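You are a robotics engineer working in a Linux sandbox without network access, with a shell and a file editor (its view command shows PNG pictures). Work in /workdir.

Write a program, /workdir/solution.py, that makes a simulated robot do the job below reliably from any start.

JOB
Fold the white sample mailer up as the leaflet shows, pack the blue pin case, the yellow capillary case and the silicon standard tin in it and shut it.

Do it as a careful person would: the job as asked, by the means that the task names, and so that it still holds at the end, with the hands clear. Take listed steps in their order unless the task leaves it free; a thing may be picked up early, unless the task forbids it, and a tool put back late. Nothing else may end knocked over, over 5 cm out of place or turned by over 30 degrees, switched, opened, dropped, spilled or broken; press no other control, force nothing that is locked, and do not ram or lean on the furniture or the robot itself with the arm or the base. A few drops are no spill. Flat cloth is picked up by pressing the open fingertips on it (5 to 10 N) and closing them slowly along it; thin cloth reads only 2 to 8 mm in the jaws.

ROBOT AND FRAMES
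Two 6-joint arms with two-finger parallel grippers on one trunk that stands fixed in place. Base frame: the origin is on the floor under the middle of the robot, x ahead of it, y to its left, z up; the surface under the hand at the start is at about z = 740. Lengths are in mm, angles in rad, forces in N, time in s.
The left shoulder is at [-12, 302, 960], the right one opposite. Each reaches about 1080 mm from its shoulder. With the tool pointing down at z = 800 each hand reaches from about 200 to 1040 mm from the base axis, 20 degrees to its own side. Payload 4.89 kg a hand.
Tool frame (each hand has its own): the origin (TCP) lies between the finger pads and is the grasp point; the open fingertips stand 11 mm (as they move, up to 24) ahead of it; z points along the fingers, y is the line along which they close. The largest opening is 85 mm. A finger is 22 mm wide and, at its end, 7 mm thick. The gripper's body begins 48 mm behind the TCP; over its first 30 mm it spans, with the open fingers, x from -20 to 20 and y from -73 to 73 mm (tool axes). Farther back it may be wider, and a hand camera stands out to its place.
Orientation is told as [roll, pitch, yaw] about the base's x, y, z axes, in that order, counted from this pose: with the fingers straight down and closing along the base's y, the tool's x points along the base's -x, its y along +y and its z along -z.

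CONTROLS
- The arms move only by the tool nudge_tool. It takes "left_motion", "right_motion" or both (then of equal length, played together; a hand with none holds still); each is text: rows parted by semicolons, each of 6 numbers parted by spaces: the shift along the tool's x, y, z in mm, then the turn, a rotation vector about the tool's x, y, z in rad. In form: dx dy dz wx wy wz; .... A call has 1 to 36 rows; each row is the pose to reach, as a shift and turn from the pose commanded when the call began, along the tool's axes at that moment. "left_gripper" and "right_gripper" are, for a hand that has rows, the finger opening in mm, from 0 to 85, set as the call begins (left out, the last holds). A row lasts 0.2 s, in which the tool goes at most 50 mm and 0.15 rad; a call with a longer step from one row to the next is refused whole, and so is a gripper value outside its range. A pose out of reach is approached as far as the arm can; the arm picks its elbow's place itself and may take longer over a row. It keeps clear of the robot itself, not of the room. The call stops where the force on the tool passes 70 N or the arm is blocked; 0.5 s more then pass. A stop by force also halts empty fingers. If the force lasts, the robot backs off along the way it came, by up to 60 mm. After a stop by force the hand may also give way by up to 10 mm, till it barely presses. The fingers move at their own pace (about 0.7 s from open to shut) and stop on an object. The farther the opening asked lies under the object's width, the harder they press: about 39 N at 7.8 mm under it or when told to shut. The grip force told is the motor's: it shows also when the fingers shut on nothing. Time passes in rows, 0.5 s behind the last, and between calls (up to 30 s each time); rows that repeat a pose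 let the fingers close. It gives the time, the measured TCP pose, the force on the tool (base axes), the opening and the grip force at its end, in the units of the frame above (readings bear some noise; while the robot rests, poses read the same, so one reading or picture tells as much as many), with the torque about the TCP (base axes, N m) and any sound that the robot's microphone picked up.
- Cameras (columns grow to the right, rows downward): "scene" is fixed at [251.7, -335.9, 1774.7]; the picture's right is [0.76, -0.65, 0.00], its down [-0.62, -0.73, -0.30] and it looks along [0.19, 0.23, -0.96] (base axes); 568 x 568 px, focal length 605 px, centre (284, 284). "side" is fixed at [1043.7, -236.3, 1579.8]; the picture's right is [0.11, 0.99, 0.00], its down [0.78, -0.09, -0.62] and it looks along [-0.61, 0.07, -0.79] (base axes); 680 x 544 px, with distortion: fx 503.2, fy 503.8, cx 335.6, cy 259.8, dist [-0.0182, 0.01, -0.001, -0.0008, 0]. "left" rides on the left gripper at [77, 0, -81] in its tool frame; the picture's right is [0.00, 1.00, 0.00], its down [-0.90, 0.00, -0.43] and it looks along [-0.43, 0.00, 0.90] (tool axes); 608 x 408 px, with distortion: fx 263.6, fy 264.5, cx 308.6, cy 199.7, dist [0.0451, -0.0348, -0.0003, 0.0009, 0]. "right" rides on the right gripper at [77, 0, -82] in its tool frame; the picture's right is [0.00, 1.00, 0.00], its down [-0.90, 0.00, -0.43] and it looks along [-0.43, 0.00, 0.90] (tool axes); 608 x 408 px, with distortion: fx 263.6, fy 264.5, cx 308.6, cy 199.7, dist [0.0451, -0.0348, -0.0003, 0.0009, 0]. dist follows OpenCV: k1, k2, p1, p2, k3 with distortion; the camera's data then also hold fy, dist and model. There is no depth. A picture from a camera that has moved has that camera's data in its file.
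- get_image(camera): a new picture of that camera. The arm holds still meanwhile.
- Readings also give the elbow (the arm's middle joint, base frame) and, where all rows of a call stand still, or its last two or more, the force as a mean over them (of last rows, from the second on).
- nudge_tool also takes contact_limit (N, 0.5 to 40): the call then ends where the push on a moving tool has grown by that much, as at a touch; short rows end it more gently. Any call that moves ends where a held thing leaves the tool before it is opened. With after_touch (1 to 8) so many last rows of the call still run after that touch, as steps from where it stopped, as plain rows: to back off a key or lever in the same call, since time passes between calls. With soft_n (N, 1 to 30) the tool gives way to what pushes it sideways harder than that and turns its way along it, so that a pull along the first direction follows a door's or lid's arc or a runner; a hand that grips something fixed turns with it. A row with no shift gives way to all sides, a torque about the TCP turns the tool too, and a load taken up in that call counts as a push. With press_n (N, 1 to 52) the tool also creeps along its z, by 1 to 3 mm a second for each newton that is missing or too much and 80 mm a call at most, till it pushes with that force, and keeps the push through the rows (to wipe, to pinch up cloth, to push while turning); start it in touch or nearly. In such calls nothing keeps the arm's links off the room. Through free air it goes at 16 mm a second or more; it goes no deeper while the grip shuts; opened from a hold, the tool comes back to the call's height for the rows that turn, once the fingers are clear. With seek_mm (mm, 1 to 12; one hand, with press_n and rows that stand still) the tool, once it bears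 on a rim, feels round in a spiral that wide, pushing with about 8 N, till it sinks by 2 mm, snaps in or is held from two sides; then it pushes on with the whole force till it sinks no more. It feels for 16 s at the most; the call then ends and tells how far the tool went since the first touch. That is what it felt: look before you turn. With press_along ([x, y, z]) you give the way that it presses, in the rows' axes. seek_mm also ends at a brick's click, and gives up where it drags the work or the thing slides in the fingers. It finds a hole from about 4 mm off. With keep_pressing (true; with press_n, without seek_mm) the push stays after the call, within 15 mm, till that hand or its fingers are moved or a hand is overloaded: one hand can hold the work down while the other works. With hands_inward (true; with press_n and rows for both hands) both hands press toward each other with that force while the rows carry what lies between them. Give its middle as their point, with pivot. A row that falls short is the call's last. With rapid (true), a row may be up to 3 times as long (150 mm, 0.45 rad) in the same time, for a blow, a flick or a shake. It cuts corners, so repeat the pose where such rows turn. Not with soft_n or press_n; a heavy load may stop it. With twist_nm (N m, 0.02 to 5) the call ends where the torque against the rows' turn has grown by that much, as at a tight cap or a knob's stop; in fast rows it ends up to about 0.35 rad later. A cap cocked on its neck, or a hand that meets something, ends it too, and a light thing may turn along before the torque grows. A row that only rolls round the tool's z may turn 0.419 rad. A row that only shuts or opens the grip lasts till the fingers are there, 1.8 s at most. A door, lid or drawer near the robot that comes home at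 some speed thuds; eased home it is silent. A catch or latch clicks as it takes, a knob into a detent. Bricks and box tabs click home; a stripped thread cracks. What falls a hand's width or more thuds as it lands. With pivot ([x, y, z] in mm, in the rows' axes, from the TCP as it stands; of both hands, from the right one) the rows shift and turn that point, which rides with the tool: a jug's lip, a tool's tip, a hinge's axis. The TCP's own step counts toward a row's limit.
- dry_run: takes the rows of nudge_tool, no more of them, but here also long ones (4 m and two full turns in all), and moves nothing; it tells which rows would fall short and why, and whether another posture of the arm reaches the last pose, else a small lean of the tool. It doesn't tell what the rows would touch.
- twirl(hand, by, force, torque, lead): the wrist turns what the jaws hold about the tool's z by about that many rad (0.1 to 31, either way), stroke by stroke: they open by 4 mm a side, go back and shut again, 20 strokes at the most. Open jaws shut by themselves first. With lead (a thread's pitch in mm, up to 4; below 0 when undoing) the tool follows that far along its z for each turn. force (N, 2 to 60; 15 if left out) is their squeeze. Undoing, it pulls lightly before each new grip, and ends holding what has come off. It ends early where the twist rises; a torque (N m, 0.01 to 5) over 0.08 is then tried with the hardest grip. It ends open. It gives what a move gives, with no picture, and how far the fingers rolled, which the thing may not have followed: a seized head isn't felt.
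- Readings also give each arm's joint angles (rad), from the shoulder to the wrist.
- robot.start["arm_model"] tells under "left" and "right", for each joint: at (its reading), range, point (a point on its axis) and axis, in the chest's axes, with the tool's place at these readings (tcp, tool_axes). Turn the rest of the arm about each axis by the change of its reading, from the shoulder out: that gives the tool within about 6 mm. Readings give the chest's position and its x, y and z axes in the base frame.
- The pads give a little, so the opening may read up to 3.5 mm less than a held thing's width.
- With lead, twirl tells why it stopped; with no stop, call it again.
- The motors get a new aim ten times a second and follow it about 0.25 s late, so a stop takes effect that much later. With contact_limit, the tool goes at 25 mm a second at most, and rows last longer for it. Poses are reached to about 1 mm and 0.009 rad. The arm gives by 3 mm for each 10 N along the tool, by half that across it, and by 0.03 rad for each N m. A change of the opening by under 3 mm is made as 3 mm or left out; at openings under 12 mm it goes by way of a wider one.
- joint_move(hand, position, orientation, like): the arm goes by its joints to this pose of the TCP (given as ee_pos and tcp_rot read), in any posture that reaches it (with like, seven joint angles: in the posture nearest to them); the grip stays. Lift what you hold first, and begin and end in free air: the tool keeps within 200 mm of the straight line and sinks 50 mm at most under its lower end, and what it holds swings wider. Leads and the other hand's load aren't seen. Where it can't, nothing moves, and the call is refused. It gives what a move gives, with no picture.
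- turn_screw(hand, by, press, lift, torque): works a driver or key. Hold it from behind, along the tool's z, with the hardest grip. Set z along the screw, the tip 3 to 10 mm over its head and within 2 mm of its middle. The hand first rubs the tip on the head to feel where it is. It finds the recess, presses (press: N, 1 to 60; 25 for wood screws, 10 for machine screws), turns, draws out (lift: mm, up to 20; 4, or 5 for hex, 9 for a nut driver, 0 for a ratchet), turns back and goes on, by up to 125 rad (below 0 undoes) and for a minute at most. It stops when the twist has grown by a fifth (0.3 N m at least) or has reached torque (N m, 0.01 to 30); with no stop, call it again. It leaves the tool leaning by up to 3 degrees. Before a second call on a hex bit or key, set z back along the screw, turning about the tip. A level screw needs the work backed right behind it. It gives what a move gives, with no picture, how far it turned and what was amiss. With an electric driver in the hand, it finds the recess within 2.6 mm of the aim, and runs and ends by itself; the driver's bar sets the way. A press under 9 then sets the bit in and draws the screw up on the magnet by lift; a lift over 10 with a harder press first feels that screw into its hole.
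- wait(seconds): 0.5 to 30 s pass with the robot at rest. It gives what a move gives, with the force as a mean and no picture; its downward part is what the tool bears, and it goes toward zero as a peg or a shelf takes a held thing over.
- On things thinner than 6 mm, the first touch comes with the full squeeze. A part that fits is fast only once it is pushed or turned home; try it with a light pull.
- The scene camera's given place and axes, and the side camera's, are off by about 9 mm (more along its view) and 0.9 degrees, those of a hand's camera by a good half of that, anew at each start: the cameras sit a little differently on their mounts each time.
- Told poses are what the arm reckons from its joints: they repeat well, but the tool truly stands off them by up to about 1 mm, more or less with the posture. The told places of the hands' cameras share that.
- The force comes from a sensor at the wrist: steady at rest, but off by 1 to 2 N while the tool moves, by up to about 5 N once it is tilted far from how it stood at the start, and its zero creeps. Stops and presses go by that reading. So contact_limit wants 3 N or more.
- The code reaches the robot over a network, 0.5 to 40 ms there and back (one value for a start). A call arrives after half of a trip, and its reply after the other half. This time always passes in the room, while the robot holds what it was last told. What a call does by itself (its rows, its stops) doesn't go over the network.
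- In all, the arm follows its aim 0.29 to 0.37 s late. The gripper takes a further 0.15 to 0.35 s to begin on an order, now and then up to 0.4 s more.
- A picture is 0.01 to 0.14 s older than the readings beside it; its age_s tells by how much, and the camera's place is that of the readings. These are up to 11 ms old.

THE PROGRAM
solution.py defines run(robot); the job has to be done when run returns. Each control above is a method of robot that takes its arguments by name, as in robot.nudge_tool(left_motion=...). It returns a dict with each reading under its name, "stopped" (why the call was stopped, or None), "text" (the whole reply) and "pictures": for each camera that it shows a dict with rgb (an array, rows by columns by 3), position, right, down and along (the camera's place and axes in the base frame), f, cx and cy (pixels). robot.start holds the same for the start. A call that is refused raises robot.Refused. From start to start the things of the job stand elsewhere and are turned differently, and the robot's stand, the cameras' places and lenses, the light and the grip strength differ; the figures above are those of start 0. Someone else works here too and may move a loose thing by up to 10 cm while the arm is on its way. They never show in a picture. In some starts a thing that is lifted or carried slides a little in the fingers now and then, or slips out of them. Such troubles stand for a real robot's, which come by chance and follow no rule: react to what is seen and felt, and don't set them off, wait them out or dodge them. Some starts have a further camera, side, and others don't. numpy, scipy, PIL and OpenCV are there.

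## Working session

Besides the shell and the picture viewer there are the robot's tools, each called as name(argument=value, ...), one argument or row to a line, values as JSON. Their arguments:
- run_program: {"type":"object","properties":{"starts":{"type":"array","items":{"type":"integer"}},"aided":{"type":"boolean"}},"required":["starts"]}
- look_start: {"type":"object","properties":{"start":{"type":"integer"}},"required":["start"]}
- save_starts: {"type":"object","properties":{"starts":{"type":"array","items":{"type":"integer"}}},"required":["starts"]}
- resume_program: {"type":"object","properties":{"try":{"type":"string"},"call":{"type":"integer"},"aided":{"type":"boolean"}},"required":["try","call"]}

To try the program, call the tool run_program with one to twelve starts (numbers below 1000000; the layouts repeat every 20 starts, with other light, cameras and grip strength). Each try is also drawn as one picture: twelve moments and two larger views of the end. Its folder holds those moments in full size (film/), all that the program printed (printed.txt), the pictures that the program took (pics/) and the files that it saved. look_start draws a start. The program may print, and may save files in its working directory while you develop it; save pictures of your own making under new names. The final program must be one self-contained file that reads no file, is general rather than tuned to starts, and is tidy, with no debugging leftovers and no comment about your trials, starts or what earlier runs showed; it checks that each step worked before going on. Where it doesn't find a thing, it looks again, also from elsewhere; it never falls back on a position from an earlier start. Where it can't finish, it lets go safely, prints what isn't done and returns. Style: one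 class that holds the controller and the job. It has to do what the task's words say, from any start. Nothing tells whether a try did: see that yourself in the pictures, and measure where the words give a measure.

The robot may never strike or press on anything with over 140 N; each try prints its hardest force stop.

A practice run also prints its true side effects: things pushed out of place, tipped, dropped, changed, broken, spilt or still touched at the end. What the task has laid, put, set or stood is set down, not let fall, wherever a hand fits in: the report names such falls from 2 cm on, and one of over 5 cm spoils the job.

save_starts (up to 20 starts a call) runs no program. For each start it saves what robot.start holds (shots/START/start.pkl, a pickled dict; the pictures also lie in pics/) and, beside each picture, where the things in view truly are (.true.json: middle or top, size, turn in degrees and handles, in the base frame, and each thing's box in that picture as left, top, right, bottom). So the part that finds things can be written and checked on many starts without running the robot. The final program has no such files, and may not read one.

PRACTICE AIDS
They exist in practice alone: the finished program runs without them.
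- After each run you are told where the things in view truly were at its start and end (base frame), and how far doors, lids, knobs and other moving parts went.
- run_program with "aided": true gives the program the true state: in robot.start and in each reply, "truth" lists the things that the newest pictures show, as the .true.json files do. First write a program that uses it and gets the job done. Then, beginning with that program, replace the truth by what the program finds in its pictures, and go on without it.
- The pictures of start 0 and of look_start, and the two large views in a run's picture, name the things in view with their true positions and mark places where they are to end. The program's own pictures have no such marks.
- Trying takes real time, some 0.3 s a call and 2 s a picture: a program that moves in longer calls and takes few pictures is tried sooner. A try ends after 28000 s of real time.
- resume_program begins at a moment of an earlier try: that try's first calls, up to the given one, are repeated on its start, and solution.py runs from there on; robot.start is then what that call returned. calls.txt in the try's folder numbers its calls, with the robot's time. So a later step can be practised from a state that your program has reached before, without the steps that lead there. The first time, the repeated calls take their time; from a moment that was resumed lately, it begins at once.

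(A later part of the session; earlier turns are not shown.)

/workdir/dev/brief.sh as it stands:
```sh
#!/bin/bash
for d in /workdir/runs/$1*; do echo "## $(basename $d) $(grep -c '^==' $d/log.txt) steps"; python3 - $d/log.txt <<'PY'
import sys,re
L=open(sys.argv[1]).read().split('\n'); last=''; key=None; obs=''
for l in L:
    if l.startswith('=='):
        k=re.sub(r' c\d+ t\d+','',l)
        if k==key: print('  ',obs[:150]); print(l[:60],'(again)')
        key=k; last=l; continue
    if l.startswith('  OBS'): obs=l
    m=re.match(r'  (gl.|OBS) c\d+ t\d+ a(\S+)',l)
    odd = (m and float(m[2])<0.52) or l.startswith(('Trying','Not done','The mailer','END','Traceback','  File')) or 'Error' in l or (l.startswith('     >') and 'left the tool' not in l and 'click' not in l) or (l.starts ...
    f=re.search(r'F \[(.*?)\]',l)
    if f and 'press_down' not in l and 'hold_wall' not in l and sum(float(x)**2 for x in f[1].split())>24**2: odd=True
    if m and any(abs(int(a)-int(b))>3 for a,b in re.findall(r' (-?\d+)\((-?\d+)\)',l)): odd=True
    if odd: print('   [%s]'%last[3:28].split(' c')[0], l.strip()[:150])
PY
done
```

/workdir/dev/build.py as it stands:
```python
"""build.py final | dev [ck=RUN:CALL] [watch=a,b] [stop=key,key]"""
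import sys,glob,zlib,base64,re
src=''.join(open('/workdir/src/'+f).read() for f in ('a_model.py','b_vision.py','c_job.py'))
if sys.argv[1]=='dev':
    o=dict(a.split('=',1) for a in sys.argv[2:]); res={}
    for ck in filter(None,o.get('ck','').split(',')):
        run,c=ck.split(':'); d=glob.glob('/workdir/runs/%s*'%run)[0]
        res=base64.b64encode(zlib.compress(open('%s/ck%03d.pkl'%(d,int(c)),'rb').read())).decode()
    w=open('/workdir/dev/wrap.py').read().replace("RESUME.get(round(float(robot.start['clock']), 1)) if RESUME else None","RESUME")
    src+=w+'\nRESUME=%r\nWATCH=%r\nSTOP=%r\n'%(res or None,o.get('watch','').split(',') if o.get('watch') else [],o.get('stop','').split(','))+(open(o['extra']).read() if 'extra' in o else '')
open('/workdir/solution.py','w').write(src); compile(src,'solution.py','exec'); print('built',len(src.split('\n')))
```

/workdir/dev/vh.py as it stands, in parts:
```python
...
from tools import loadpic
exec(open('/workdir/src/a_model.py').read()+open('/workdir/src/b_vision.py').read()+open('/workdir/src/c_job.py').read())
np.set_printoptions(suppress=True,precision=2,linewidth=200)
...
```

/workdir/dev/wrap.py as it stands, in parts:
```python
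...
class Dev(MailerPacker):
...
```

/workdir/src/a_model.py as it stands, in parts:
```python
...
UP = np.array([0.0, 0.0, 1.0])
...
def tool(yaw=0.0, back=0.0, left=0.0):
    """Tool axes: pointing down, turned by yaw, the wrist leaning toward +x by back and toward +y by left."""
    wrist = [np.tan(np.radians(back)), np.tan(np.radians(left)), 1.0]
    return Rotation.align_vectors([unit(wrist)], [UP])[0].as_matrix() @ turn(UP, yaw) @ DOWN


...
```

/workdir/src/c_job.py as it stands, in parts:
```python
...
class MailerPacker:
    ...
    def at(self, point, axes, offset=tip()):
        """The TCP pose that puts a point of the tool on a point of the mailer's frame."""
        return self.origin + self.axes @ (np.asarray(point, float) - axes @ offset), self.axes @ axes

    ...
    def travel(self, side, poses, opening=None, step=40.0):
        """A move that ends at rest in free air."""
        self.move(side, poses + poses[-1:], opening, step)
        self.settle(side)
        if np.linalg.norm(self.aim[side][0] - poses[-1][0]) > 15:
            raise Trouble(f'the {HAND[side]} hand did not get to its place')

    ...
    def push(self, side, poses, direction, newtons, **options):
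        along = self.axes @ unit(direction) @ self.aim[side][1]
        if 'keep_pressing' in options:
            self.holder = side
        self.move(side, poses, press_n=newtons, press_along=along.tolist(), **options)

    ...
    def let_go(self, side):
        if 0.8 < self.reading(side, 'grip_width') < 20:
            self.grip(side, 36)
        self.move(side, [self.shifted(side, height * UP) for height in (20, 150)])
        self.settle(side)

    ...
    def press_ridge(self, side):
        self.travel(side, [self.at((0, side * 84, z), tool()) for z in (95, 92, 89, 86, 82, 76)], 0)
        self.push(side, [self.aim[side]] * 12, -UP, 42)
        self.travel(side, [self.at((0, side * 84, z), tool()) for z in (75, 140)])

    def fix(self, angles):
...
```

run_program(
  starts=[0,2,15,19],
  aided=true,
)

```text
start 0: the program ran to its end; ended at 1014 s after 422 calls; force stops 0; side effects: none; picture: runs/051_start0/film.png
truly, at the start (base frame, mm): white sample mailer middle [463.0, -155.0, 741.0], turned -122.0 degrees; blue pin case middle [404.0, -446.0, 756.0], turned 47.0 degrees; white sample mailer inside top [466.0, -157.0, 743.0], turned -122.0 degrees; yellow capillary case middle [462.0, -501.0, 756.0], turned 47.0 degrees; silicon standard tin middle [561.0, 222.0, 756.0], turned -110.0 degrees; lint-free cloth middle [667.0, -698.0, 851.0], its own corners [[762.0, -762.0, 851.0], [731.0, -608.0, 852.0], [576.0, -636.0, 853.0], [607.0, -790.0, 851.0]], 100% lying open; white sample mailer left wall top middle [548.0, -20.0, 741.0], turned to -0.0 degrees (shut 90.0, open 0.0); white sample mailer left outer wall middle [528.0, -51.0, 741.0], turned to -0.0 degrees (shut 90.0, open 0.0); white sample mailer left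 inner wall middle [568.0, 11.0, 741.0], turned to -0.0 degrees (shut 90.0, open 0.0); white sample mailer left back ear middle [591.0, -109.0, 741.0], turned to 0.0 degrees (shut 90.0, open 0.0); white sample mailer left front ear middle [449.0, -19.0, 741.0], turned to -0.0 degrees (shut 90.0, open 0.0); dispatch board middle [436.0, -477.0, 744.0], turned 47.0 degrees; white sample mailer left lid wing middle [660.0, -159.0, 741.0], turned to 0.0 degrees (shut 90.0, open 0.0); white sample mailer back wall middle [535.0, -201.0, 741.0], turned to -0.0 degrees (shut 90.0, open 0.0); white sample mailer front wall middle [391.0, -109.0, 741.0], turned to 0.0 degrees (shut 90.0, open 0.0); mailer leaflet middle [821.0, -136.0, 873.0], turned -87.0 degrees
truly, at the end (base frame, mm): white sample mailer middle [415.0, -14.0, 741.0], turned -86.0 degrees; blue pin case middle [420.0, -26.0, 751.0], turned 3.0 degrees; white sample mailer inside top [419.0, -14.0, 743.0], turned -86.0 degrees; yellow capillary case middle [415.0, -15.0, 767.0], turned 94.0 degrees; silicon standard tin middle [435.0, 28.0, 751.0], turned -106.0 degrees; white sample mailer left wall top middle [409.0, 71.0, 809.0], turned to 93.9 degrees (shut 90.0, open 0.0); white sample mailer right wall top middle [420.0, -99.0, 810.0], turned to 85.7 degrees (shut 90.0, open 0.0); white sample mailer left lid wing middle [411.0, 61.0, 784.0], turned to 94.7 degrees (shut 90.0, open 0.0); white sample mailer left outer wall middle [409.0, 74.0, 776.0], turned to 89.6 degrees (shut 90.0, open 0.0); white sample mailer right lid wing middle [421.0, -89.0, 784.0], turned to 94.6 degrees (shut 90.0, open 0.0); white sample mailer right front ear middle [391.0, -101.0, 774.0], turned to 89.5 degrees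 (shut 90.0, open 0.0); white sample mailer right outer wall middle [420.0, -103.0, 776.0], turned to 89.6 degrees (shut 90.0, open 0.0); white sample mailer left front ear middle [380.0, 69.0, 774.0], turned to 89.4 degrees (shut 90.0, open 0.0); white sample mailer left inner wall middle [410.0, 67.0, 776.0], turned to 85.4 degrees (shut 90.0, open 0.0); white sample mailer right inner wall middle [420.0, -96.0, 777.0], turned to 93.6 degrees (shut 90.0, open 0.0); white sample mailer left back ear middle [437.0, 72.0, 774.0], turned to 89.5 degrees (shut 90.0, open 0.0)
truly, parts that move: white sample mailer left wall top turns from 90 (shut) to 0 (open) degrees: -0 at the start, -0.5 to 100.2 on the way, 93.9 at the end; white sample mailer left outer wall turns from 90 (shut) to 0 (open) degrees: -0 at the start, -0.1 to 90.4 on the way, 89.6 at the end; white sample mailer left inner wall turns from 90 (shut) to 0 (open) degrees: -0 at the start, -0 to 96.9 on the way, 85.4 at the end; white sample mailer left back ear turns from 90 (shut) to 0 (open) degrees: 0 at the start, -12.9 to 154.2 on the way, 89.5 at the end; white sample mailer left front ear turns from 90 (shut) to 0 (open) degrees: -0 at the start, -20.4 to 161.1 on the way, 89.4 at the end; white sample mailer left lid wing turns from 90 (shut) to 0 (open) degrees: 0 at the start, -0.3 to 169.6 on the way, 94.7 at the end; white sample mailer back wall turns from 90 (shut) to 0 (open) degrees: -0 at the start, -0 to 142.4 on the way, 91 at the end; white sample mailer front wall turns from 90 (shut) to 0 (open) degrees: 0 at the start, 0 to 143.9 on the way, 89.3 at the end

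start 2: the program ran to its end; ended at 983 s after 423 calls; force stops 0; side effects: none; picture: runs/051_start2/film.png
truly, at the start (base frame, mm): white sample mailer middle [476.0, -45.0, 741.0], turned -74.0 degrees; blue pin case middle [587.0, -496.0, 756.0], turned -137.0 degrees; white sample mailer inside top [480.0, -44.0, 743.0], turned -74.0 degrees; yellow capillary case middle [532.0, -437.0, 756.0], turned -137.0 degrees; silicon standard tin middle [564.0, 226.0, 756.0], turned 144.0 degrees; dispatch board middle [556.0, -463.0, 744.0], turned -137.0 degrees; white sample mailer left lid wing middle [610.0, 99.0, 741.0], turned to 0.0 degrees (shut 90.0, open 0.0); white sample mailer lid middle [639.0, 1.0, 741.0], turned to -0.0 degrees (shut 90.0, open 0.0); white sample mailer tuck flap middle [716.0, 23.0, 741.0], turned to -0.0 degrees (shut 90.0, open 0.0); white sample mailer left back ear middle [527.0, 82.0, 741.0], turned to 0.0 degrees (shut 90.0, open 0.0); standards board middle [570.0, 234.0, 744.0], turned 144.0 degrees; white sample mailer back wall middle [558.0, -22.0, 741.0], turned to -0.0 degrees (shut 90.0, open 0.0); white sample mailer right inner wall middle [529.0, -234.0, 741.0], turned to -0.0 degrees (shut 90.0, open 0.0); white sample mailer right lid wing middle [666.0, -97.0, 741.0], turned to 0.0 degrees (shut 90.0, open 0.0); white sample mailer left outer wall middle [442.0, 73.0, 741.0], turned to -0.0 degrees (shut 90.0, open 0.0); white sample mailer left wall top middle [432.0, 109.0, 741.0], turned to -0.0 degrees (shut 90.0, open 0.0)
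truly, at the end (base frame, mm): white sample mailer middle [426.0, 6.0, 741.0], turned -90.0 degrees; blue pin case middle [428.0, -4.0, 751.0], turned 180.0 degrees; white sample mailer inside top [430.0, 6.0, 743.0], turned -90.0 degrees; yellow capillary case middle [424.0, 7.0, 767.0], turned -90.0 degrees; silicon standard tin middle [449.0, 50.0, 751.0], turned 148.0 degrees; white sample mailer right wall top middle [425.0, -79.0, 809.0], turned to 92.1 degrees (shut 90.0, open 0.0); white sample mailer left wall top middle [427.0, 92.0, 809.0], turned to 93.9 degrees (shut 90.0, open 0.0); white sample mailer right outer wall middle [425.0, -82.0, 776.0], turned to 89.6 degrees (shut 90.0, open 0.0); white sample mailer left outer wall middle [427.0, 95.0, 776.0], turned to 89.6 degrees (shut 90.0, open 0.0); white sample mailer right lid wing middle [427.0, -67.0, 783.0], turned to 97.7 degrees (shut 90.0, open 0.0); white sample mailer left lid wing middle [428.0, 82.0, 783.0], turned to 93.9 degrees (shut 90.0, open 0.0); white sample mailer right front ear middle [396.0, -78.0, 774.0], turned to 89.5 degrees (shut 90.0, open 0.0); white sample mailer left front ear middle [398.0, 92.0, 774.0], turned to 89.6 degrees (shut 90.0, open 0.0); white sample mailer right inner wall middle [425.0, -75.0, 776.0], turned to 87.3 degrees (shut 90.0, open 0.0); white sample mailer left inner wall middle [427.0, 88.0, 776.0], turned to 85.4 degrees (shut 90.0, open 0.0); white sample mailer right back ear middle [453.0, -79.0, 774.0], turned to 89.5 degrees (shut 90.0, open 0.0)
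truly, parts that move: white sample mailer left lid wing turns from 90 (shut) to 0 (open) degrees: 0 at the start, -0.1 to 168.4 on the way, 93.9 at the end; white sample mailer lid turns from 90 (shut) to 0 (open) degrees: -0 at the start, -48.1 to 91.2 on the way, 91.2 at the end; white sample mailer tuck flap turns from 90 (shut) to 0 (open) degrees: -0 at the start, -4.4 to 109 on the way, 88.4 at the end; white sample mailer left back ear turns from 90 (shut) to 0 (open) degrees: 0 at the start, -14.7 to 150.6 on the way, 89.5 at the end; white sample mailer back wall turns from 90 (shut) to 0 (open) degrees: -0 at the start, -0 to 143.2 on the way, 91.1 at the end; white sample mailer right inner wall turns from 90 (shut) to 0 (open) degrees: -0 at the start, -0 to 106.9 on the way, 87.3 at the end; white sample mailer right lid wing turns from 90 (shut) to 0 (open) degrees: 0 at the start, -1.5 to 171.8 on the way, 97.7 at the end; white sample mailer left outer wall turns from 90 (shut) to 0 (open) degrees: -0 at the start, -0.1 to 90.4 on the way, 89.6 at the end

start 15: the program ran to its end; ended at 827 s after 320 calls; force stops 3, the hardest at 78 N; side effects: none; picture: runs/051_start15/film.png
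truly, at the start (base frame, mm): white sample mailer middle [376.0, 8.0, 741.0], turned -58.0 degrees; blue pin case middle [597.0, -270.0, 756.0], turned -81.0 degrees; white sample mailer inside top [379.0, 11.0, 743.0], turned -58.0 degrees; yellow capillary case middle [518.0, -283.0, 756.0], turned -81.0 degrees; silicon standard tin middle [418.0, 382.0, 756.0], turned 109.0 degrees; blue lab t-shirt middle [777.0, 388.0, 788.0], its own corners (two of the hem, then the upper outer ends) [[769.0, 482.0, 748.0], [797.0, 378.0, 746.0], [648.0, 468.0, 756.0], [837.0, 458.0, 745.0]], the middle of its top edge [745.0, 277.0, 748.0], 12% lying open; dispatch board middle [553.0, -277.0, 744.0], turned -81.0 degrees; laundry basket middle [755.0, 380.0, 785.0], turned 180.0 degrees; white sample mailer right inner wall middle [479.0, -158.0, 741.0], turned to -0.0 degrees (shut 90.0, open 0.0); white sample mailer tuck flap middle [588.0, 140.0, 741.0], turned to -0.0 degrees (shut 90.0, open 0.0); white sample mailer right wall top middle [460.0, -127.0, 741.0], turned to -0.0 degrees (shut 90.0, open 0.0); white sample mailer right outer wall middle [440.0, -96.0, 741.0], turned to -0.0 degrees (shut 90.0, open 0.0); white sample mailer left lid wing middle [466.0, 184.0, 741.0], turned to 0.0 degrees (shut 90.0, open 0.0); lint-free cloth middle [616.0, -548.0, 851.0], its own corners [[711.0, -612.0, 851.0], [681.0, -458.0, 852.0], [526.0, -486.0, 853.0], [557.0, -640.0, 851.0]], 100% lying open; white sample mailer right front ear middle [361.0, -127.0, 741.0], turned to -0.0 degrees (shut 90.0, open 0.0); white sample mailer lid middle [520.0, 98.0, 741.0], turned to -0.0 degrees (shut 90.0, open 0.0)
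truly, at the end (base frame, mm): white sample mailer middle [427.0, 33.0, 741.0], turned -90.0 degrees; blue pin case middle [597.0, -270.0, 756.0], turned -81.0 degrees; white sample mailer inside top [431.0, 33.0, 743.0], turned -90.0 degrees; yellow capillary case middle [518.0, -283.0, 756.0], turned -81.0 degrees; silicon standard tin middle [418.0, 382.0, 756.0], turned 109.0 degrees; white sample mailer left lid wing middle [495.0, 135.0, 858.0], turned to 1.2 degrees (shut 90.0, open 0.0); white sample mailer right lid wing middle [496.0, -69.0, 858.0], turned to -1.4 degrees (shut 90.0, open 0.0); white sample mailer right inner wall middle [427.0, -72.0, 820.0], turned to 72.1 degrees (shut 90.0, open 0.0); white sample mailer right wall top middle [427.0, -98.0, 798.0], turned to 23.1 degrees (shut 90.0, open 0.0); white sample mailer tuck flap middle [507.0, 33.0, 937.0], turned to 0.0 degrees (shut 90.0, open 0.0); white sample mailer right outer wall middle [427.0, -77.0, 768.0], turned to 51.7 degrees (shut 90.0, open 0.0); white sample mailer left front ear middle [395.0, 118.0, 776.0], turned to 90.0 degrees (shut 90.0, open 0.0); white sample mailer right front ear middle [395.0, -53.0, 776.0], turned to 88.5 degrees (shut 90.0, open 0.0); white sample mailer left inner wall middle [427.0, 229.0, 742.0], turned to -0.0 degrees (shut 90.0, open 0.0); white sample mailer lid middle [495.0, 33.0, 858.0], turned to -0.9 degrees (shut 90.0, open 0.0); white sample mailer left back ear middle [460.0, 119.0, 777.0], turned to 85.9 degrees (shut 90.0, open 0.0)
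truly, parts that move: white sample mailer right inner wall turns from 90 (shut) to 0 (open) degrees: -0 at the start, -0 to 117.2 on the way, 72.1 at the end; white sample mailer tuck flap turns from 90 (shut) to 0 (open) degrees: -0 at the start, -0 to -0 on the way, 0 at the end; white sample mailer right wall top turns from 90 (shut) to 0 (open) degrees: -0 at the start, -0.4 to 66.1 on the way, 23.1 at the end; white sample mailer right outer wall turns from 90 (shut) to 0 (open) degrees: -0 at the start, -0.2 to 90.9 on the way, 51.7 at the end; white sample mailer left lid wing turns from 90 (shut) to 0 (open) degrees: 0 at the start, 0 to 1.4 on the way, 1.2 at the end; white sample mailer right front ear turns from 90 (shut) to 0 (open) degrees: -0 at the start, -18 to 158.8 on the way, 88.5 at the end; white sample mailer lid turns from 90 (shut) to 0 (open) degrees: -0 at the start, -0.9 to 1.4 on the way, -0.9 at the end; white sample mailer left back ear turns from 90 (shut) to 0 (open) degrees: 0 at the start, -11.8 to 154.7 on the way, 85.9 at the end

start 19: the program ran to its end; ended at 1020 s after 414 calls; force stops 0; side effects: none; picture: runs/051_start19/film.png
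truly, at the start (base frame, mm): white sample mailer middle [366.0, 82.0, 741.0], turned -117.0 degrees; blue pin case middle [350.0, -300.0, 756.0], turned 143.0 degrees; white sample mailer inside top [369.0, 80.0, 743.0], turned -117.0 degrees; yellow capillary case middle [399.0, -236.0, 756.0], turned 143.0 degrees; silicon standard tin middle [508.0, 352.0, 756.0], turned 157.0 degrees; lint-free cloth middle [616.0, -498.0, 851.0], its own corners [[711.0, -562.0, 851.0], [681.0, -408.0, 852.0], [526.0, -436.0, 853.0], [557.0, -590.0, 851.0]], 100% lying open; white sample mailer left inner wall middle [453.0, 257.0, 741.0], turned to -0.0 degrees (shut 90.0, open 0.0); white sample mailer left wall top middle [437.0, 225.0, 741.0], turned to -0.0 degrees (shut 90.0, open 0.0); standards board middle [512.0, 362.0, 744.0], turned 157.0 degrees; white sample mailer left back ear middle [489.0, 141.0, 741.0], turned to 0.0 degrees (shut 90.0, open 0.0); white sample mailer left outer wall middle [420.0, 191.0, 741.0], turned to -0.0 degrees (shut 90.0, open 0.0); white sample mailer left lid wing middle [562.0, 97.0, 741.0], turned to 0.0 degrees (shut 90.0, open 0.0); dispatch board middle [377.0, -264.0, 744.0], turned 143.0 degrees; mailer leaflet middle [774.0, 71.0, 873.0], turned -87.0 degrees; white sample mailer left front ear middle [338.0, 216.0, 741.0], turned to -0.0 degrees (shut 90.0, open 0.0); white sample mailer right lid wing middle [471.0, -85.0, 741.0], turned to 0.0 degrees (shut 90.0, open 0.0)
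truly, at the end (base frame, mm): white sample mailer middle [456.0, 70.0, 741.0], turned -90.0 degrees; blue pin case middle [459.0, 58.0, 751.0], turned -180.0 degrees; white sample mailer inside top [460.0, 70.0, 743.0], turned -90.0 degrees; yellow capillary case middle [455.0, 68.0, 767.0], turned 90.0 degrees; silicon standard tin middle [476.0, 113.0, 751.0], turned 152.0 degrees; white sample mailer right wall top middle [456.0, -16.0, 810.0], turned to 88.4 degrees (shut 90.0, open 0.0); white sample mailer left wall top middle [456.0, 155.0, 809.0], turned to 93.9 degrees (shut 90.0, open 0.0); white sample mailer right lid wing middle [456.0, -5.0, 785.0], turned to 95.5 degrees (shut 90.0, open 0.0); white sample mailer left lid wing middle [456.0, 144.0, 785.0], turned to 95.6 degrees (shut 90.0, open 0.0); white sample mailer right outer wall middle [456.0, -19.0, 776.0], turned to 89.6 degrees (shut 90.0, open 0.0); white sample mailer left outer wall middle [456.0, 158.0, 776.0], turned to 89.6 degrees (shut 90.0, open 0.0); white sample mailer right front ear middle [427.0, -16.0, 774.0], turned to 89.5 degrees (shut 90.0, open 0.0); white sample mailer left front ear middle [427.0, 155.0, 774.0], turned to 89.5 degrees (shut 90.0, open 0.0); white sample mailer right inner wall middle [456.0, -12.0, 777.0], turned to 91.0 degrees (shut 90.0, open 0.0); white sample mailer left inner wall middle [456.0, 151.0, 776.0], turned to 85.5 degrees (shut 90.0, open 0.0); white sample mailer right back ear middle [484.0, -15.0, 774.0], turned to 89.5 degrees (shut 90.0, open 0.0)
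truly, parts that move: white sample mailer left inner wall turns from 90 (shut) to 0 (open) degrees: -0 at the start, -0 to 109.7 on the way, 85.5 at the end; white sample mailer left wall top turns from 90 (shut) to 0 (open) degrees: -0 at the start, -0.5 to 100.5 on the way, 93.9 at the end; white sample mailer left back ear turns from 90 (shut) to 0 (open) degrees: 0 at the start, -15.4 to 152.2 on the way, 89.5 at the end; white sample mailer left outer wall turns from 90 (shut) to 0 (open) degrees: -0 at the start, -0.1 to 90.4 on the way, 89.6 at the end; white sample mailer left lid wing turns from 90 (shut) to 0 (open) degrees: 0 at the start, -0.2 to 170.8 on the way, 95.6 at the end; white sample mailer left front ear turns from 90 (shut) to 0 (open) degrees: -0 at the start, -12.9 to 162 on the way, 89.5 at the end; white sample mailer right lid wing turns from 90 (shut) to 0 (open) degrees: 0 at the start, -1.5 to 170.9 on the way, 95.5 at the end; white sample mailer front wall turns from 90 (shut) to 0 (open) degrees: 0 at the start, 0 to 141.2 on the way, 89.3 at the end
```

```bash
cd /workdir; dev/brief.sh 051 | uniq | head -70
```

```text
## 051_start0 22 steps
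   [fold_side_wall -1] Trying again: the right hand did not get to its place.
     OBS c190 t471 a0.71 411 -23 2 Fro=85 Bac=82 lbEar=85 lfEar=90 rbEar=83 rfEar=87 rWal=47 rRid=55(39) rLin=45(62) 
== fold_side_wall -1 c190 t471 (again)
   [fold_side_wall -1] crease_ridge r c198 F [-6.  6. 32.] tip [  0. -67.  72.] w0
   [fold_side_wall -1] Trying again: the right hand did not get to its place.
   [fold_side_wall 1] Trying again: the left hand did not get to its place.
   [pack yellow] item yellow c330 t820 None None ([462.0, -501.0, 756.0], 47.0, 0)
   [pack yellow] item yellow c333 t823 None None ([462.0, -501.0, 756.0], 47.0, 0)
   [pack yellow] item yellow c336 t825 None None ([462.0, -501.0, 756.0], 47.0, 0)
   [shut_lid] The mailer is folded, packed and shut.
   [shut_lid] END c422 t1014
## 051_start15 16 steps
   [raise_front_wall] Trying again: the front wall's edge slipped off the fingertip.
     OBS c42 t82 a0.84 380 9(11) 31 Fro=5 
== raise_front_wall c42 t82 (again)
   [raise_front_wall] Trying again: the front wall's edge slipped off the fingertip.
   [fold_side_wall -1] roll_liner r c199 F [-3. 18. 16.] tip [  1. -99.  19.] w36
     OBS c209 t508 a0.70 435 17(19) -2 Fro=85 Bac=81 lbEar=86 lfEar=89 rbEar=87 rfEar=90 rWal=38 rRid=55(37) rLin=45(65) 
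== fold_side_wall -1 c209 t508 (again)
   [fold_side_wall -1] crease_ridge r c217 F [-6.  6. 31.] tip [  1. -67.  73.] w0
   [fold_side_wall -1] Trying again: the right hand did not get to its place.
     OBS c234 t580 a0.68 431 17(19) -2 Fro=85 Bac=83 lbEar=86 lfEar=88 rbEar=82 rfEar=86 rWal=46 rRid=55(34) rLin=45(70) 
== fold_side_wall -1 c234 t580 (again)
   [fold_side_wall -1] crease_ridge r c242 F [-6.  6. 34.] tip [  1. -67.  72.] w0
   [fold_side_wall -1] roll_liner r c247 F [-5.  7. 25.] tip [ -0. -76.  55.] w39
   [fold_side_wall -1] Trying again: the right hand did not get to its place.
     OBS c260 t651 a0.69 429 16(18) -2 Fro=84 Bac=83 lbEar=86 lfEar=86 rbEar=82 rfEar=87 rWal=46 rRid=55(29) rLin=45(72) 
== fold_side_wall -1 c260 t651 (again)
   [fold_side_wall -1] crease_ridge r c268 F [-8.  5. 30.] tip [  0. -67.  72.] w0
   [fold_side_wall -1] roll_liner r c273 F [-5. 10. 29.] tip [  1. -75.  57.] w40
   [fold_side_wall -1] > c274 stopped in row 6 (right hand): the force on the tool passed its limit at 73 N (the readings are from after the stop); the commanded pose is now
   [fold_side_wall -1] Trying again: stopped in row 6 (right hand): the force on the tool passed its limit at 73 N (the readings are from after the stop); the commanded pose
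     OBS c280 t710 a0.69 429 26(28) -1 Fro=84 Bac=83 lbEar=86 lfEar=89 rbEar=84 rfEar=87 rWal=49 rRid=55(29) rLin=45(72) 
== fold_side_wall -1 c280 t710 (again)
   [fold_side_wall -1] crease_ridge r c288 F [-6.  6. 31.] tip [  0. -67.  72.] w0
   [fold_side_wall -1] roll_liner r c293 F [-6.  9. 26.] tip [ -0. -75.  57.] w40
   [fold_side_wall -1] > c294 stopped in row 7 (right hand): the force on the tool passed its limit at 71 N (the readings are from after the stop); the commanded pose is now
   [fold_side_wall -1] Trying again: stopped in row 7 (right hand): the force on the tool passed its limit at 71 N (the readings are from after the stop); the commanded pose
     OBS c300 t769 a0.69 429(427) 29(31) -1 Fro=84 Bac=83 lbEar=86 lfEar=90 rbEar=83 rfEar=88 rWal=48(52) rRid=55(25) rLin=45(72) 
== fold_side_wall -1 c300 t769 (again)
   [fold_side_wall -1] crease_ridge r c308 F [-5.  5. 29.] tip [  1. -68.  71.] w0
   [fold_side_wall -1] roll_liner r c313 F [-5.  9. 32.] tip [  0. -74.  59.] w41
   [fold_side_wall -1] > c314 stopped in row 6 (right hand): the force on the tool passed its limit at 78 N (the readings are from after the stop); the commanded pose is now
   [fold_side_wall -1] Trying again: stopped in row 6 (right hand): the force on the tool passed its limit at 78 N (the readings are from after the stop); the commanded pose
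   [fold_side_wall -1] Not done (it did not work in six attempts): lock the side walls; pack the tin and the two cases; fold the lid's wings and tuck; shut the lid.
   [fold_side_wall -1] END c320 t827
## 051_start19 22 steps
   [fold_side_wall -1] Trying again: the right hand did not get to its place.
   [fold_side_wall 1] Trying again: the left hand did not get to its place.
     OBS c230 t598 a0.67 445 71 -1 Fro=89 Bac=89 lbEar=90 lfEar=90 lWal=90 lRid=92(69) lLin=88(109) 
== fold_side_wall 1 c230 t598 (again)
   [fold_side_wall 1] Trying again: the left hand did not get to its place.
   [shut_lid] The mailer is folded, packed and shut.
   [shut_lid] END c414 t1020
## 051_start2 22 steps
   [fold_side_wall -1] Trying again: the right hand did not get to its place.
   [pack blue pin] Trying again: something was in the way to the blue pin case.
   [pack blue pin] item blue p c298 t727 None None ([606.0, -476.0, 756.0], -137.0, 0)
   [pack blue pin] item blue p c301 t732 None None ([606.0, -476.0, 756.0], -137.0, 0)
     OBS c296 t719 a0.67 427(429) 9 1 Fro=89 Bac=90 Lid=-24 
== pack blue pin case c302 t734 (again)
   [pack blue pin] item blue p c304 t734 None None ([606.0, -476.0, 756.0], -137.0, 0)
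   [pack blue pin] item blue p c307 t737 None None ([606.0, -476.0, 756.0], -137.0, 0)
   [pack blue pin] item blue p c310 t738 None None ([606.0, -476.0, 756.0], -137.0, 0)
   [pack yellow] item yellow c337 t789 None None ([532.0, -437.0, 756.0], -137.0, 0)
   [shut_lid] The mailer is folded, packed and shut.
   [shut_lid] END c423 t983
```

```bash
cd /workdir; awk '/== raise_side_wall -1/,/== open_lid/' runs/051_start0/log.txt | cut -c1-190; echo; awk '/== fold_side_wall -1/,/c234/' runs/051_start15/log.txt | cut -c1-190 | head -30
```

```text
== raise_side_wall -1 c152 t358
  glr c155 t374 a0.82 418 -22 1 
  OBS c165 t398 a0.72 415 -22 1 Fro=84 Bac=81 lbEar=86 lfEar=90 rbEar=84 rfEar=88 rWal=31 
== fold_side_wall -1 c165 t398
  gll c167 t415 a0.70 415 -22 1 
     press_down l c169 F [-5.  5. 38.] tip [-7. 75.  3.] w86 
  glr c170 t419 a0.66 412 -22(-20) 2 
     crease_ridge r c173 F [-1.  3. 18.] tip [  3. -69.  66.] w0 
     roll_liner r c180 F [-2. 14. 14.] tip [   1. -100.   17.] w36 
Trying again: the right hand did not get to its place.
     withdraw r c186 F [ 0.  0. -1.] tip [  0. -86. 176.] w0 
     withdraw l c187 F [ 0. -1.  0.] tip [-11.  75. 174.] w85 
  OBS c190 t471 a0.71 411 -23 2 Fro=85 Bac=82 lbEar=85 lfEar=90 rbEar=83 rfEar=87 rWal=47 rRid=55(39) rLin=45(62) 
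== fold_side_wall -1 c190 t471
  gll c192 t487 a0.64 411 -23 2 
     press_down l c194 F [-7.  3. 38.] tip [-6. 74.  3.] w86 
  glr c195 t491 a0.67 409 -23(-21) 3 
     crease_ridge r c198 F [-6.  6. 32.] tip [  0. -67.  72.] w0 
     roll_liner r c205 F [-2. 15. 12.] tip [  1. -99.  18.] w36 
     > c209 heard: click
Trying again: the right hand did not get to its place.
     withdraw r c211 F [ 0.  0. -1.] tip [ -0. -85. 175.] w0 
     withdraw l c212 F [ 0. -1.  0.] tip [-11.  74. 174.] w85 
  OBS c215 t543 a0.73 407 -23 3 Fro=89 Bac=89 lbEar=87 lfEar=90 rbEar=90 rfEar=92 rWal=90 
== raise_side_wall 1 c215 t543
  gll c218 t561 a0.64 407 -22 3 
  OBS c228 t585 a0.72 404 -24(-22) 3 Fro=90 Bac=89 lbEar=85 lfEar=89 lWal=31 
== slide c228 t585
  glr c230 t598 a0.66 403 -23 3 
  OBS c238 t614 a0.73 417 -20(-18) 3 Fro=89 Bac=89 lbEar=86 lfEar=89 lWal=31 
== fold_side_wall 1 c238 t614
  glr c240 t627 a0.62 418 -20(-18) 3 
     hold_wall r c243 F [-3. -2. 18.] tip [ -4. -85.   7.] w9 
  gll c244 t632 a0.73 417 -20 3 
     > c254 heard: click
     roll_liner l c254 F [-2. -8. 10.] tip [ -0. 102.  16.] w35 
Trying again: the left hand did not get to its place.
     withdraw l c260 F [0. 0. 0.] tip [  0.  85. 176.] w0 
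     withdraw r c261 F [ 1. -0. 18.] tip [ -3. -84.   0.] w31 
     withdraw r c262 F [ 1.  0. -1.] tip [ -8. -83. 166.] w30 
  OBS c265 t685 a0.70 416 -19(-17) 3 Fro=90 Bac=89 lbEar=87 lfEar=87 lWal=89 
== open_lid c265 t685

== fold_side_wall -1 c184 t446
  gll c186 t462 a0.69 437 19 -3 
     press_down l c188 F [-5.  1. 40.] tip [-5. 75.  3.] w86 
  glr c189 t466 a0.68 434 18(20) -2 
     crease_ridge r c192 F [-2.  0. 20.] tip [  2. -69.  66.] w0 
     roll_liner r c199 F [-3. 18. 16.] tip [  1. -99.  19.] w36 
     > c204 stopped in row 4 (right hand): the held thing left the tool; the commanded pose is now the measured one
  OBS c209 t508 a0.70 435 17(19) -2 Fro=85 Bac=81 lbEar=86 lfEar=89 rbEar=87 rfEar=90 rWal=38 rRid=55(37) rLin=45(65) 
== fold_side_wall -1 c209 t508
  gll c211 t524 a0.63 435 18 -2 
     press_down l c213 F [-3.  3. 41.] tip [-5. 74.  3.] w86 
  glr c214 t528 a0.66 433 17(20) -2 
     crease_ridge r c217 F [-6.  6. 31.] tip [  1. -67.  73.] w0 
     roll_liner r c222 F [-4.  6. 22.] tip [ -0. -76.  55.] w39 
     roll_liner r c224 F [-4. 17. 14.] tip [ -0. -99.  19.] w36 
Trying again: the right hand did not get to its place.
     withdraw r c230 F [ 0.  0. -0.] tip [  0. -86. 176.] w0 
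     withdraw l c231 F [-1.  0.  0.] tip [-12.  75. 174.] w85 
  OBS c234 t580 a0.68 431 17(19) -2 Fro=85 Bac=83 lbEar=86 lfEar=88 rbEar=82 rfEar=86 rWal=46 rRid=55(34) rLin=45(70) 
== fold_side_wall -1 c234 t580
== fold_side_wall -1 c260 t651
  gll c262 t667 a0.59 429 17 -2 
     press_down l c264 F [-5.  4. 40.] tip [-5. 75.  3.] w86 
  glr c265 t671 a0.65 426 16(18) -1 
     crease_ridge r c268 F [-8.  5. 30.] tip [  0. -67.  72.] w0 
     roll_liner r c273 F [-5. 10. 29.] tip [  1. -75.  57.] w40 
     > c274 stopped in row 6 (right hand): the force on the tool passed its limit at 73 N (the readings are from after the stop); the commanded pose is now the measured one
Trying again: stopped in row 6 (right hand): the force on the tool passed its limit at 73 N (the readings are from after the stop); the commanded pose is now the measured one.
     > c275 stopped in row 2 (right hand): the held thing left the tool; the commanded pose is now the measured one
     withdraw r c276 F [ 0.  0. -0.] tip [  1. -70. 176.] w34 
```

```bash
cd /workdir; cat dev/wrap.py
```

```text
# ================================================================ dev only
import pickle, zlib, base64, time, traceback, builtins
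np.set_printoptions(suppress=True, precision=1, linewidth=200)


def print(*a):
    with open('log.txt', 'a') as f: f.write(' '.join(map(str, a)) + '\n')


ABBR = {n: ''.join(w[0] for w in n.split()[:-1]) + n.split()[-1][:3].title() for n in NAMES[1:]}
TRUE = {'front': 'front wall', 'back': 'back wall', 'lid': 'lid', 'tuck': 'tuck flap'}
for _s in HAND.values():
    TRUE.update({f'{_s} {a}': f'{_s} {b}' for a, b in (('back ear', 'back ear'), ('front ear', 'front ear'), ('wing', 'lid wing'), ('wall', 'outer wall'), ('ridge', 'wall top'), ('liner', 'inner wall'))})


class Ear:
    def __init__(self, robot, calls): self.r = robot; self.start = robot.start; self.Refused = robot.Refused; self.calls = calls; self.T = {}; self.clock = robot.start.get('clock', 0)
    def __getattr__(self, name):
        def call(**k):
            reply = getattr(self.r, name)(**k); self.calls += 1; self.clock = reply.get('clock', self.clock)
            for t in reply.get('truth') or []: self.T[t['name'].replace('white sample mailer', 'M')] = dict(t, when=self.calls)
            odd = [l for l in reply.get('text', '').split('\n') if l.strip() and not l.startswith(('left_', 'right_', 'chest', 'clock', 'stops so far')) and 'joints allow' not in l and 'as was asked' not in l]
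            if odd and name != 'get_image': print('     > c%d' % self.calls, ' | '.join(odd)[:200])
            return reply
        return call


class Dev(MailerPacker):
    def __init__(self, robot, resume=None, watch=()):
        if resume and 'left_ee_pos' not in robot.start: robot.start.update(pickle.loads(zlib.decompress(base64.b64decode(resume)))['now'])
        super().__init__(Ear(robot, 0)); self.finished = set(); self.watch = watch; self.resumed = bool(resume); self.stack = []
        if resume:
            d = pickle.loads(zlib.decompress(base64.b64decode(resume)))
            self.robot.calls = d['calls']; self.state, self.mounts, self.loose, self.place, self.finished, room = (d[k] for k in ('state', 'mounts', 'loose', 'place', 'finished', 'room'))
            self.room = room; self.state.setdefault('tipped', 0.0)
            self.room_at = lambda P: room[tuple(np.moveaxis(np.clip(np.round((P - [100, -600]) / 4).astype(int), 0, np.array(room.shape) - 1), -1, 0))].astype(float)

    def tag(self): return 'c%d t%.0f' % (self.robot.calls, self.robot.clock)

    def checkpoint(self):
        pickle.dump(dict(now={k: v for k, v in self.now.items() if k.startswith(('left_', 'right_'))}, calls=self.robot.calls, state=self.state, mounts=self.mounts, loose=self.loose, place=self.place, finished=self.finished, room=self.room), open('ck%03d.pkl' % self.robot.calls, 'wb'))

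    def truth(self, back=2):
        T = {k: v for k, v in self.robot.T.items() if v['when'] > self.robot.calls - back}
        t = {n: T['M ' + TRUE[n]]['now'] for n in TRUE if 'now' in T.get('M ' + TRUE[n], {})}
        if 'M' in T: t.update(x=T['M']['centre'][0], y=T['M']['centre'][1], heading=(T['M']['yaw'] + 270) % 360 - 180)
        return t

    def report(self, what, views):
        s, t = self.state, self.truth()
        show = lambda n, tol: ('%.0f' % s[n]) + ('(%.0f)' % t[n] if n in t and abs(t[n] - s[n]) > tol else '')
        print('  %s %s a%.2f' % (what, self.tag(), agreement(mailer_marks, s, views)), *[show(n, 1.5) for n in POSE],
              *['%s=%s' % (ABBR[n], show(n, 3)) for n in NAMES[1:] if n in self.creases or what == 'OBS' and n in t and abs(s[n] - t[n]) > 9], 'TIPPED %.0f' % s['tipped'] if s['tipped'] > 2 else '')

    def look(self, side):
        view = super().look(side); self.last = getattr(self, 'last', [None])[-1:] + [view]
        pickle.dump(dict(state=self.state, mounts=self.mounts, loose=self.loose, side=side, other=self.measured(-side), truth=self.truth(1),
                         things={k: v for k, v in self.robot.T.items() if v['when'] == self.robot.calls}), open('v%03d.pkl' % self.robot.calls, 'wb'))
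        return view

    def survey(self):
        if self.resumed: return
        super().survey(); self.creases = ()
        self.room = np.clip(self.room_at(np.array([100., -600]) + 4 * np.moveaxis(np.mgrid[:180, :300], 0, -1)), -100, 100).astype(np.int8)
        self.report('OBS', self.last[-1:]); print('  mounts', *[np.round(m, 1) for m in self.mounts.values()])

    def observe(self):
        self.creases = self.loose
        try: super().observe()
        finally: self.report('OBS', self.last)

    def glance(self, side):
        self.creases = ()
        try: super().glance(side)
        finally: self.report('gl' + HAND[side][0], self.last[-1:])

    def choose_place(self):
        if self.place is not None: return self.place
        p = super().choose_place(); print('  place', p); return p

    def key(self, act): return act.__name__ if not isinstance(act, partial) else '%s %s' % (act.func.__name__, getattr(act.args[0], 'name', act.args[0]))

    def fold(self, act, *a):
        if self.key(act) not in self.finished: super().fold(act, *a)

    def achieve(self, act, done, creases):
        key = self.key(act)
        if key in self.finished: return
        if key in getattr(self, 'stop', ()): raise SystemExit
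        def logged():
            print('== %s %s' % (key, self.tag())); self.checkpoint(); act()
        super().achieve(logged, done, creases); self.finished.add(key)

    def slide(self):
        print('== slide', self.tag()); self.checkpoint(); super().slide()

    def drive(self, paths, opening=None, step=40.0, **options):
        import sys
        f, names = sys._getframe(1), []
        while f and len(names) < 5: names.append(f.f_code.co_name); f = f.f_back
        try: return super().drive(paths, opening, step, **options)
        finally:
            side = next(iter(paths)); F = self.reading(side, 'ft_force') @ self.axes
            who = next((n for n in names if n not in ('move', 'travel', 'follow', 'push', 'grip', 'drive')), '')
            if who in self.watch or 'press_n' in options and who in ('press_down', 'hold_wall') or 'contact_limit' in options and who != 'raise_front_wall' or np.linalg.norm(F) > 12 and 'press_n' not in options:
                t = ''
                if who in self.watch:
                    self.robot.get_image(camera='scene'); t = ' '.join('%s=%.0f' % (ABBR.get(k, k), v) for k, v in self.truth(1).items() if k in POSE or abs(v) > 3)
                print('     %s %s c%d F' % (who, HAND[side][0], self.robot.calls), np.round(F), 'tip', np.round(self.where(side, tip(float(self.reading(side, 'grip_width'))))), 'w%.0f' % self.reading(side, 'grip_width'), t)


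_find_item = find_item
def find_item(item, views, *a):
    f = _find_item(item, views, *a); t = JOB.robot.T.get(item.name)
    print('  item', item.name[:6], JOB.tag(), f and np.round([f['x'], f['y'], f['top'], f['heading']], 1), f and 'a%.2f' % max(agreement(partial(item_marks, item), f, [v]) for v in views), t and (t['centre'], t['yaw'], t['tilt']))
    return f


def run(robot):
    global JOB
    JOB = Dev(robot, RESUME.get(round(float(robot.start['clock']), 1)) if RESUME else None, WATCH); JOB.stop = STOP
    try: JOB.run()
    except SystemExit: pass
    except Exception: print(traceback.format_exc())
    print('END', JOB.tag())
```

```bash
cd /workdir; python3 - <<'E'
p='src/c_job.py'; s=open(p).read()
s=s.replace('''        self.push(side, [self.aim[side]] * 12, -UP, 42)
        self.travel(side, [self.at((0, side * 84, z), tool()) for z in (75, 140)])
''','''        self.push(side, [self.aim[side]] * 12, -UP, 42)
        self.let_go(side)
''')
open(p,'w').write(s)
E
cat > /tmp/x.py <<'E'
_m = Dev.move
def move(self, side, poses, opening=None, step=40.0, **o):
    import sys
    who = sys._getframe(1).f_code.co_name
    if who not in ('crease_ridge', 'roll_liner'): return _m(self, side, poses, opening, step, **o)
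    for p in poses: r = _m(self, side, [p], opening, step, **o)
    return r
Dev.move = move
_o = Dev.observe
def observe(self):
    _o(self); raise SystemExit
Dev.observe = observe
E
python3 dev/build.py dev ck=051_start15:184 watch=crease_ridge,roll_liner,press_ridge extra=/tmp/x.py
```

```text
built 1366
```

resume_program(
  try="051_start15",
  call=184,
  aided=true,
)

```text
start 15: the program ran to its end; ended at 515 s after 100 calls; force stops 0; side effects: none; picture: runs/052_start15/film.png
truly, at the start (base frame, mm): white sample mailer middle [376.0, 8.0, 741.0], turned -58.0 degrees; blue pin case middle [597.0, -270.0, 756.0], turned -81.0 degrees; white sample mailer inside top [379.0, 11.0, 743.0], turned -58.0 degrees; yellow capillary case middle [518.0, -283.0, 756.0], turned -81.0 degrees; silicon standard tin middle [418.0, 382.0, 756.0], turned 109.0 degrees; blue lab t-shirt middle [777.0, 388.0, 788.0], its own corners (two of the hem, then the upper outer ends) [[769.0, 482.0, 748.0], [797.0, 378.0, 746.0], [648.0, 468.0, 756.0], [837.0, 458.0, 745.0]], the middle of its top edge [745.0, 277.0, 748.0], 12% lying open; dispatch board middle [553.0, -277.0, 744.0], turned -81.0 degrees; laundry basket middle [755.0, 380.0, 785.0], turned 180.0 degrees; white sample mailer right inner wall middle [479.0, -158.0, 741.0], turned to -0.0 degrees (shut 90.0, open 0.0); white sample mailer tuck flap middle [588.0, 140.0, 741.0], turned to -0.0 degrees (shut 90.0, open 0.0); white sample mailer right wall top middle [460.0, -127.0, 741.0], turned to -0.0 degrees (shut 90.0, open 0.0); white sample mailer right outer wall middle [440.0, -96.0, 741.0], turned to -0.0 degrees (shut 90.0, open 0.0); white sample mailer left lid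 wing middle [466.0, 184.0, 741.0], turned to 0.0 degrees (shut 90.0, open 0.0); lint-free cloth middle [616.0, -548.0, 851.0], its own corners [[711.0, -612.0, 851.0], [681.0, -458.0, 852.0], [526.0, -486.0, 853.0], [557.0, -640.0, 851.0]], 100% lying open; white sample mailer right front ear middle [361.0, -127.0, 741.0], turned to -0.0 degrees (shut 90.0, open 0.0); white sample mailer lid middle [520.0, 98.0, 741.0], turned to -0.0 degrees (shut 90.0, open 0.0)
truly, at the end (base frame, mm): white sample mailer middle [434.0, 19.0, 741.0], turned -92.0 degrees; blue pin case middle [597.0, -270.0, 756.0], turned -81.0 degrees; white sample mailer inside top [438.0, 19.0, 743.0], turned -92.0 degrees; yellow capillary case middle [518.0, -283.0, 756.0], turned -81.0 degrees; silicon standard tin middle [418.0, 382.0, 756.0], turned 109.0 degrees; white sample mailer right lid wing middle [499.0, -86.0, 858.0], turned to 0.0 degrees (shut 90.0, open 0.0); white sample mailer left lid wing middle [507.0, 118.0, 858.0], turned to 1.3 degrees (shut 90.0, open 0.0); white sample mailer right inner wall middle [430.0, -83.0, 815.0], turned to 64.4 degrees (shut 90.0, open 0.0); white sample mailer right wall top middle [429.0, -113.0, 797.0], turned to 38.8 degrees (shut 90.0, open 0.0); white sample mailer tuck flap middle [514.0, 16.0, 938.0], turned to 0.0 degrees (shut 90.0, open 0.0); white sample mailer right outer wall middle [430.0, -91.0, 768.0], turned to 50.3 degrees (shut 90.0, open 0.0); white sample mailer left front ear middle [406.0, 105.0, 776.0], turned to 90.1 degrees (shut 90.0, open 0.0); white sample mailer right front ear middle [399.0, -65.0, 776.0], turned to 88.5 degrees (shut 90.0, open 0.0); white sample mailer lid middle [503.0, 16.0, 858.0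], turned to 1.0 degrees (shut 90.0, open 0.0); white sample mailer left inner wall middle [442.0, 215.0, 742.0], turned to -0.0 degrees (shut 90.0, open 0.0); white sample mailer right back ear middle [465.0, -70.0, 777.0], turned to 84.3 degrees (shut 90.0, open 0.0)
truly, parts that move: white sample mailer right inner wall turns from 90 (shut) to 0 (open) degrees: -0 at the start, -0 to 112.9 on the way, 64.4 at the end; white sample mailer tuck flap turns from 90 (shut) to 0 (open) degrees: -0 at the start, -0 to -0 on the way, 0 at the end; white sample mailer right wall top turns from 90 (shut) to 0 (open) degrees: -0 at the start, -0.4 to 73.4 on the way, 38.8 at the end; white sample mailer right outer wall turns from 90 (shut) to 0 (open) degrees: -0 at the start, -0.2 to 90.4 on the way, 50.3 at the end; white sample mailer left lid wing turns from 90 (shut) to 0 (open) degrees: 0 at the start, 0 to 1.4 on the way, 1.3 at the end; white sample mailer right front ear turns from 90 (shut) to 0 (open) degrees: -0 at the start, -18 to 158.8 on the way, 88.5 at the end; white sample mailer lid turns from 90 (shut) to 0 (open) degrees: -0 at the start, -0.1 to 1.4 on the way, 1 at the end; white sample mailer left back ear turns from 90 (shut) to 0 (open) degrees: 0 at the start, -11.8 to 154.7 on the way, 86 at the end
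```

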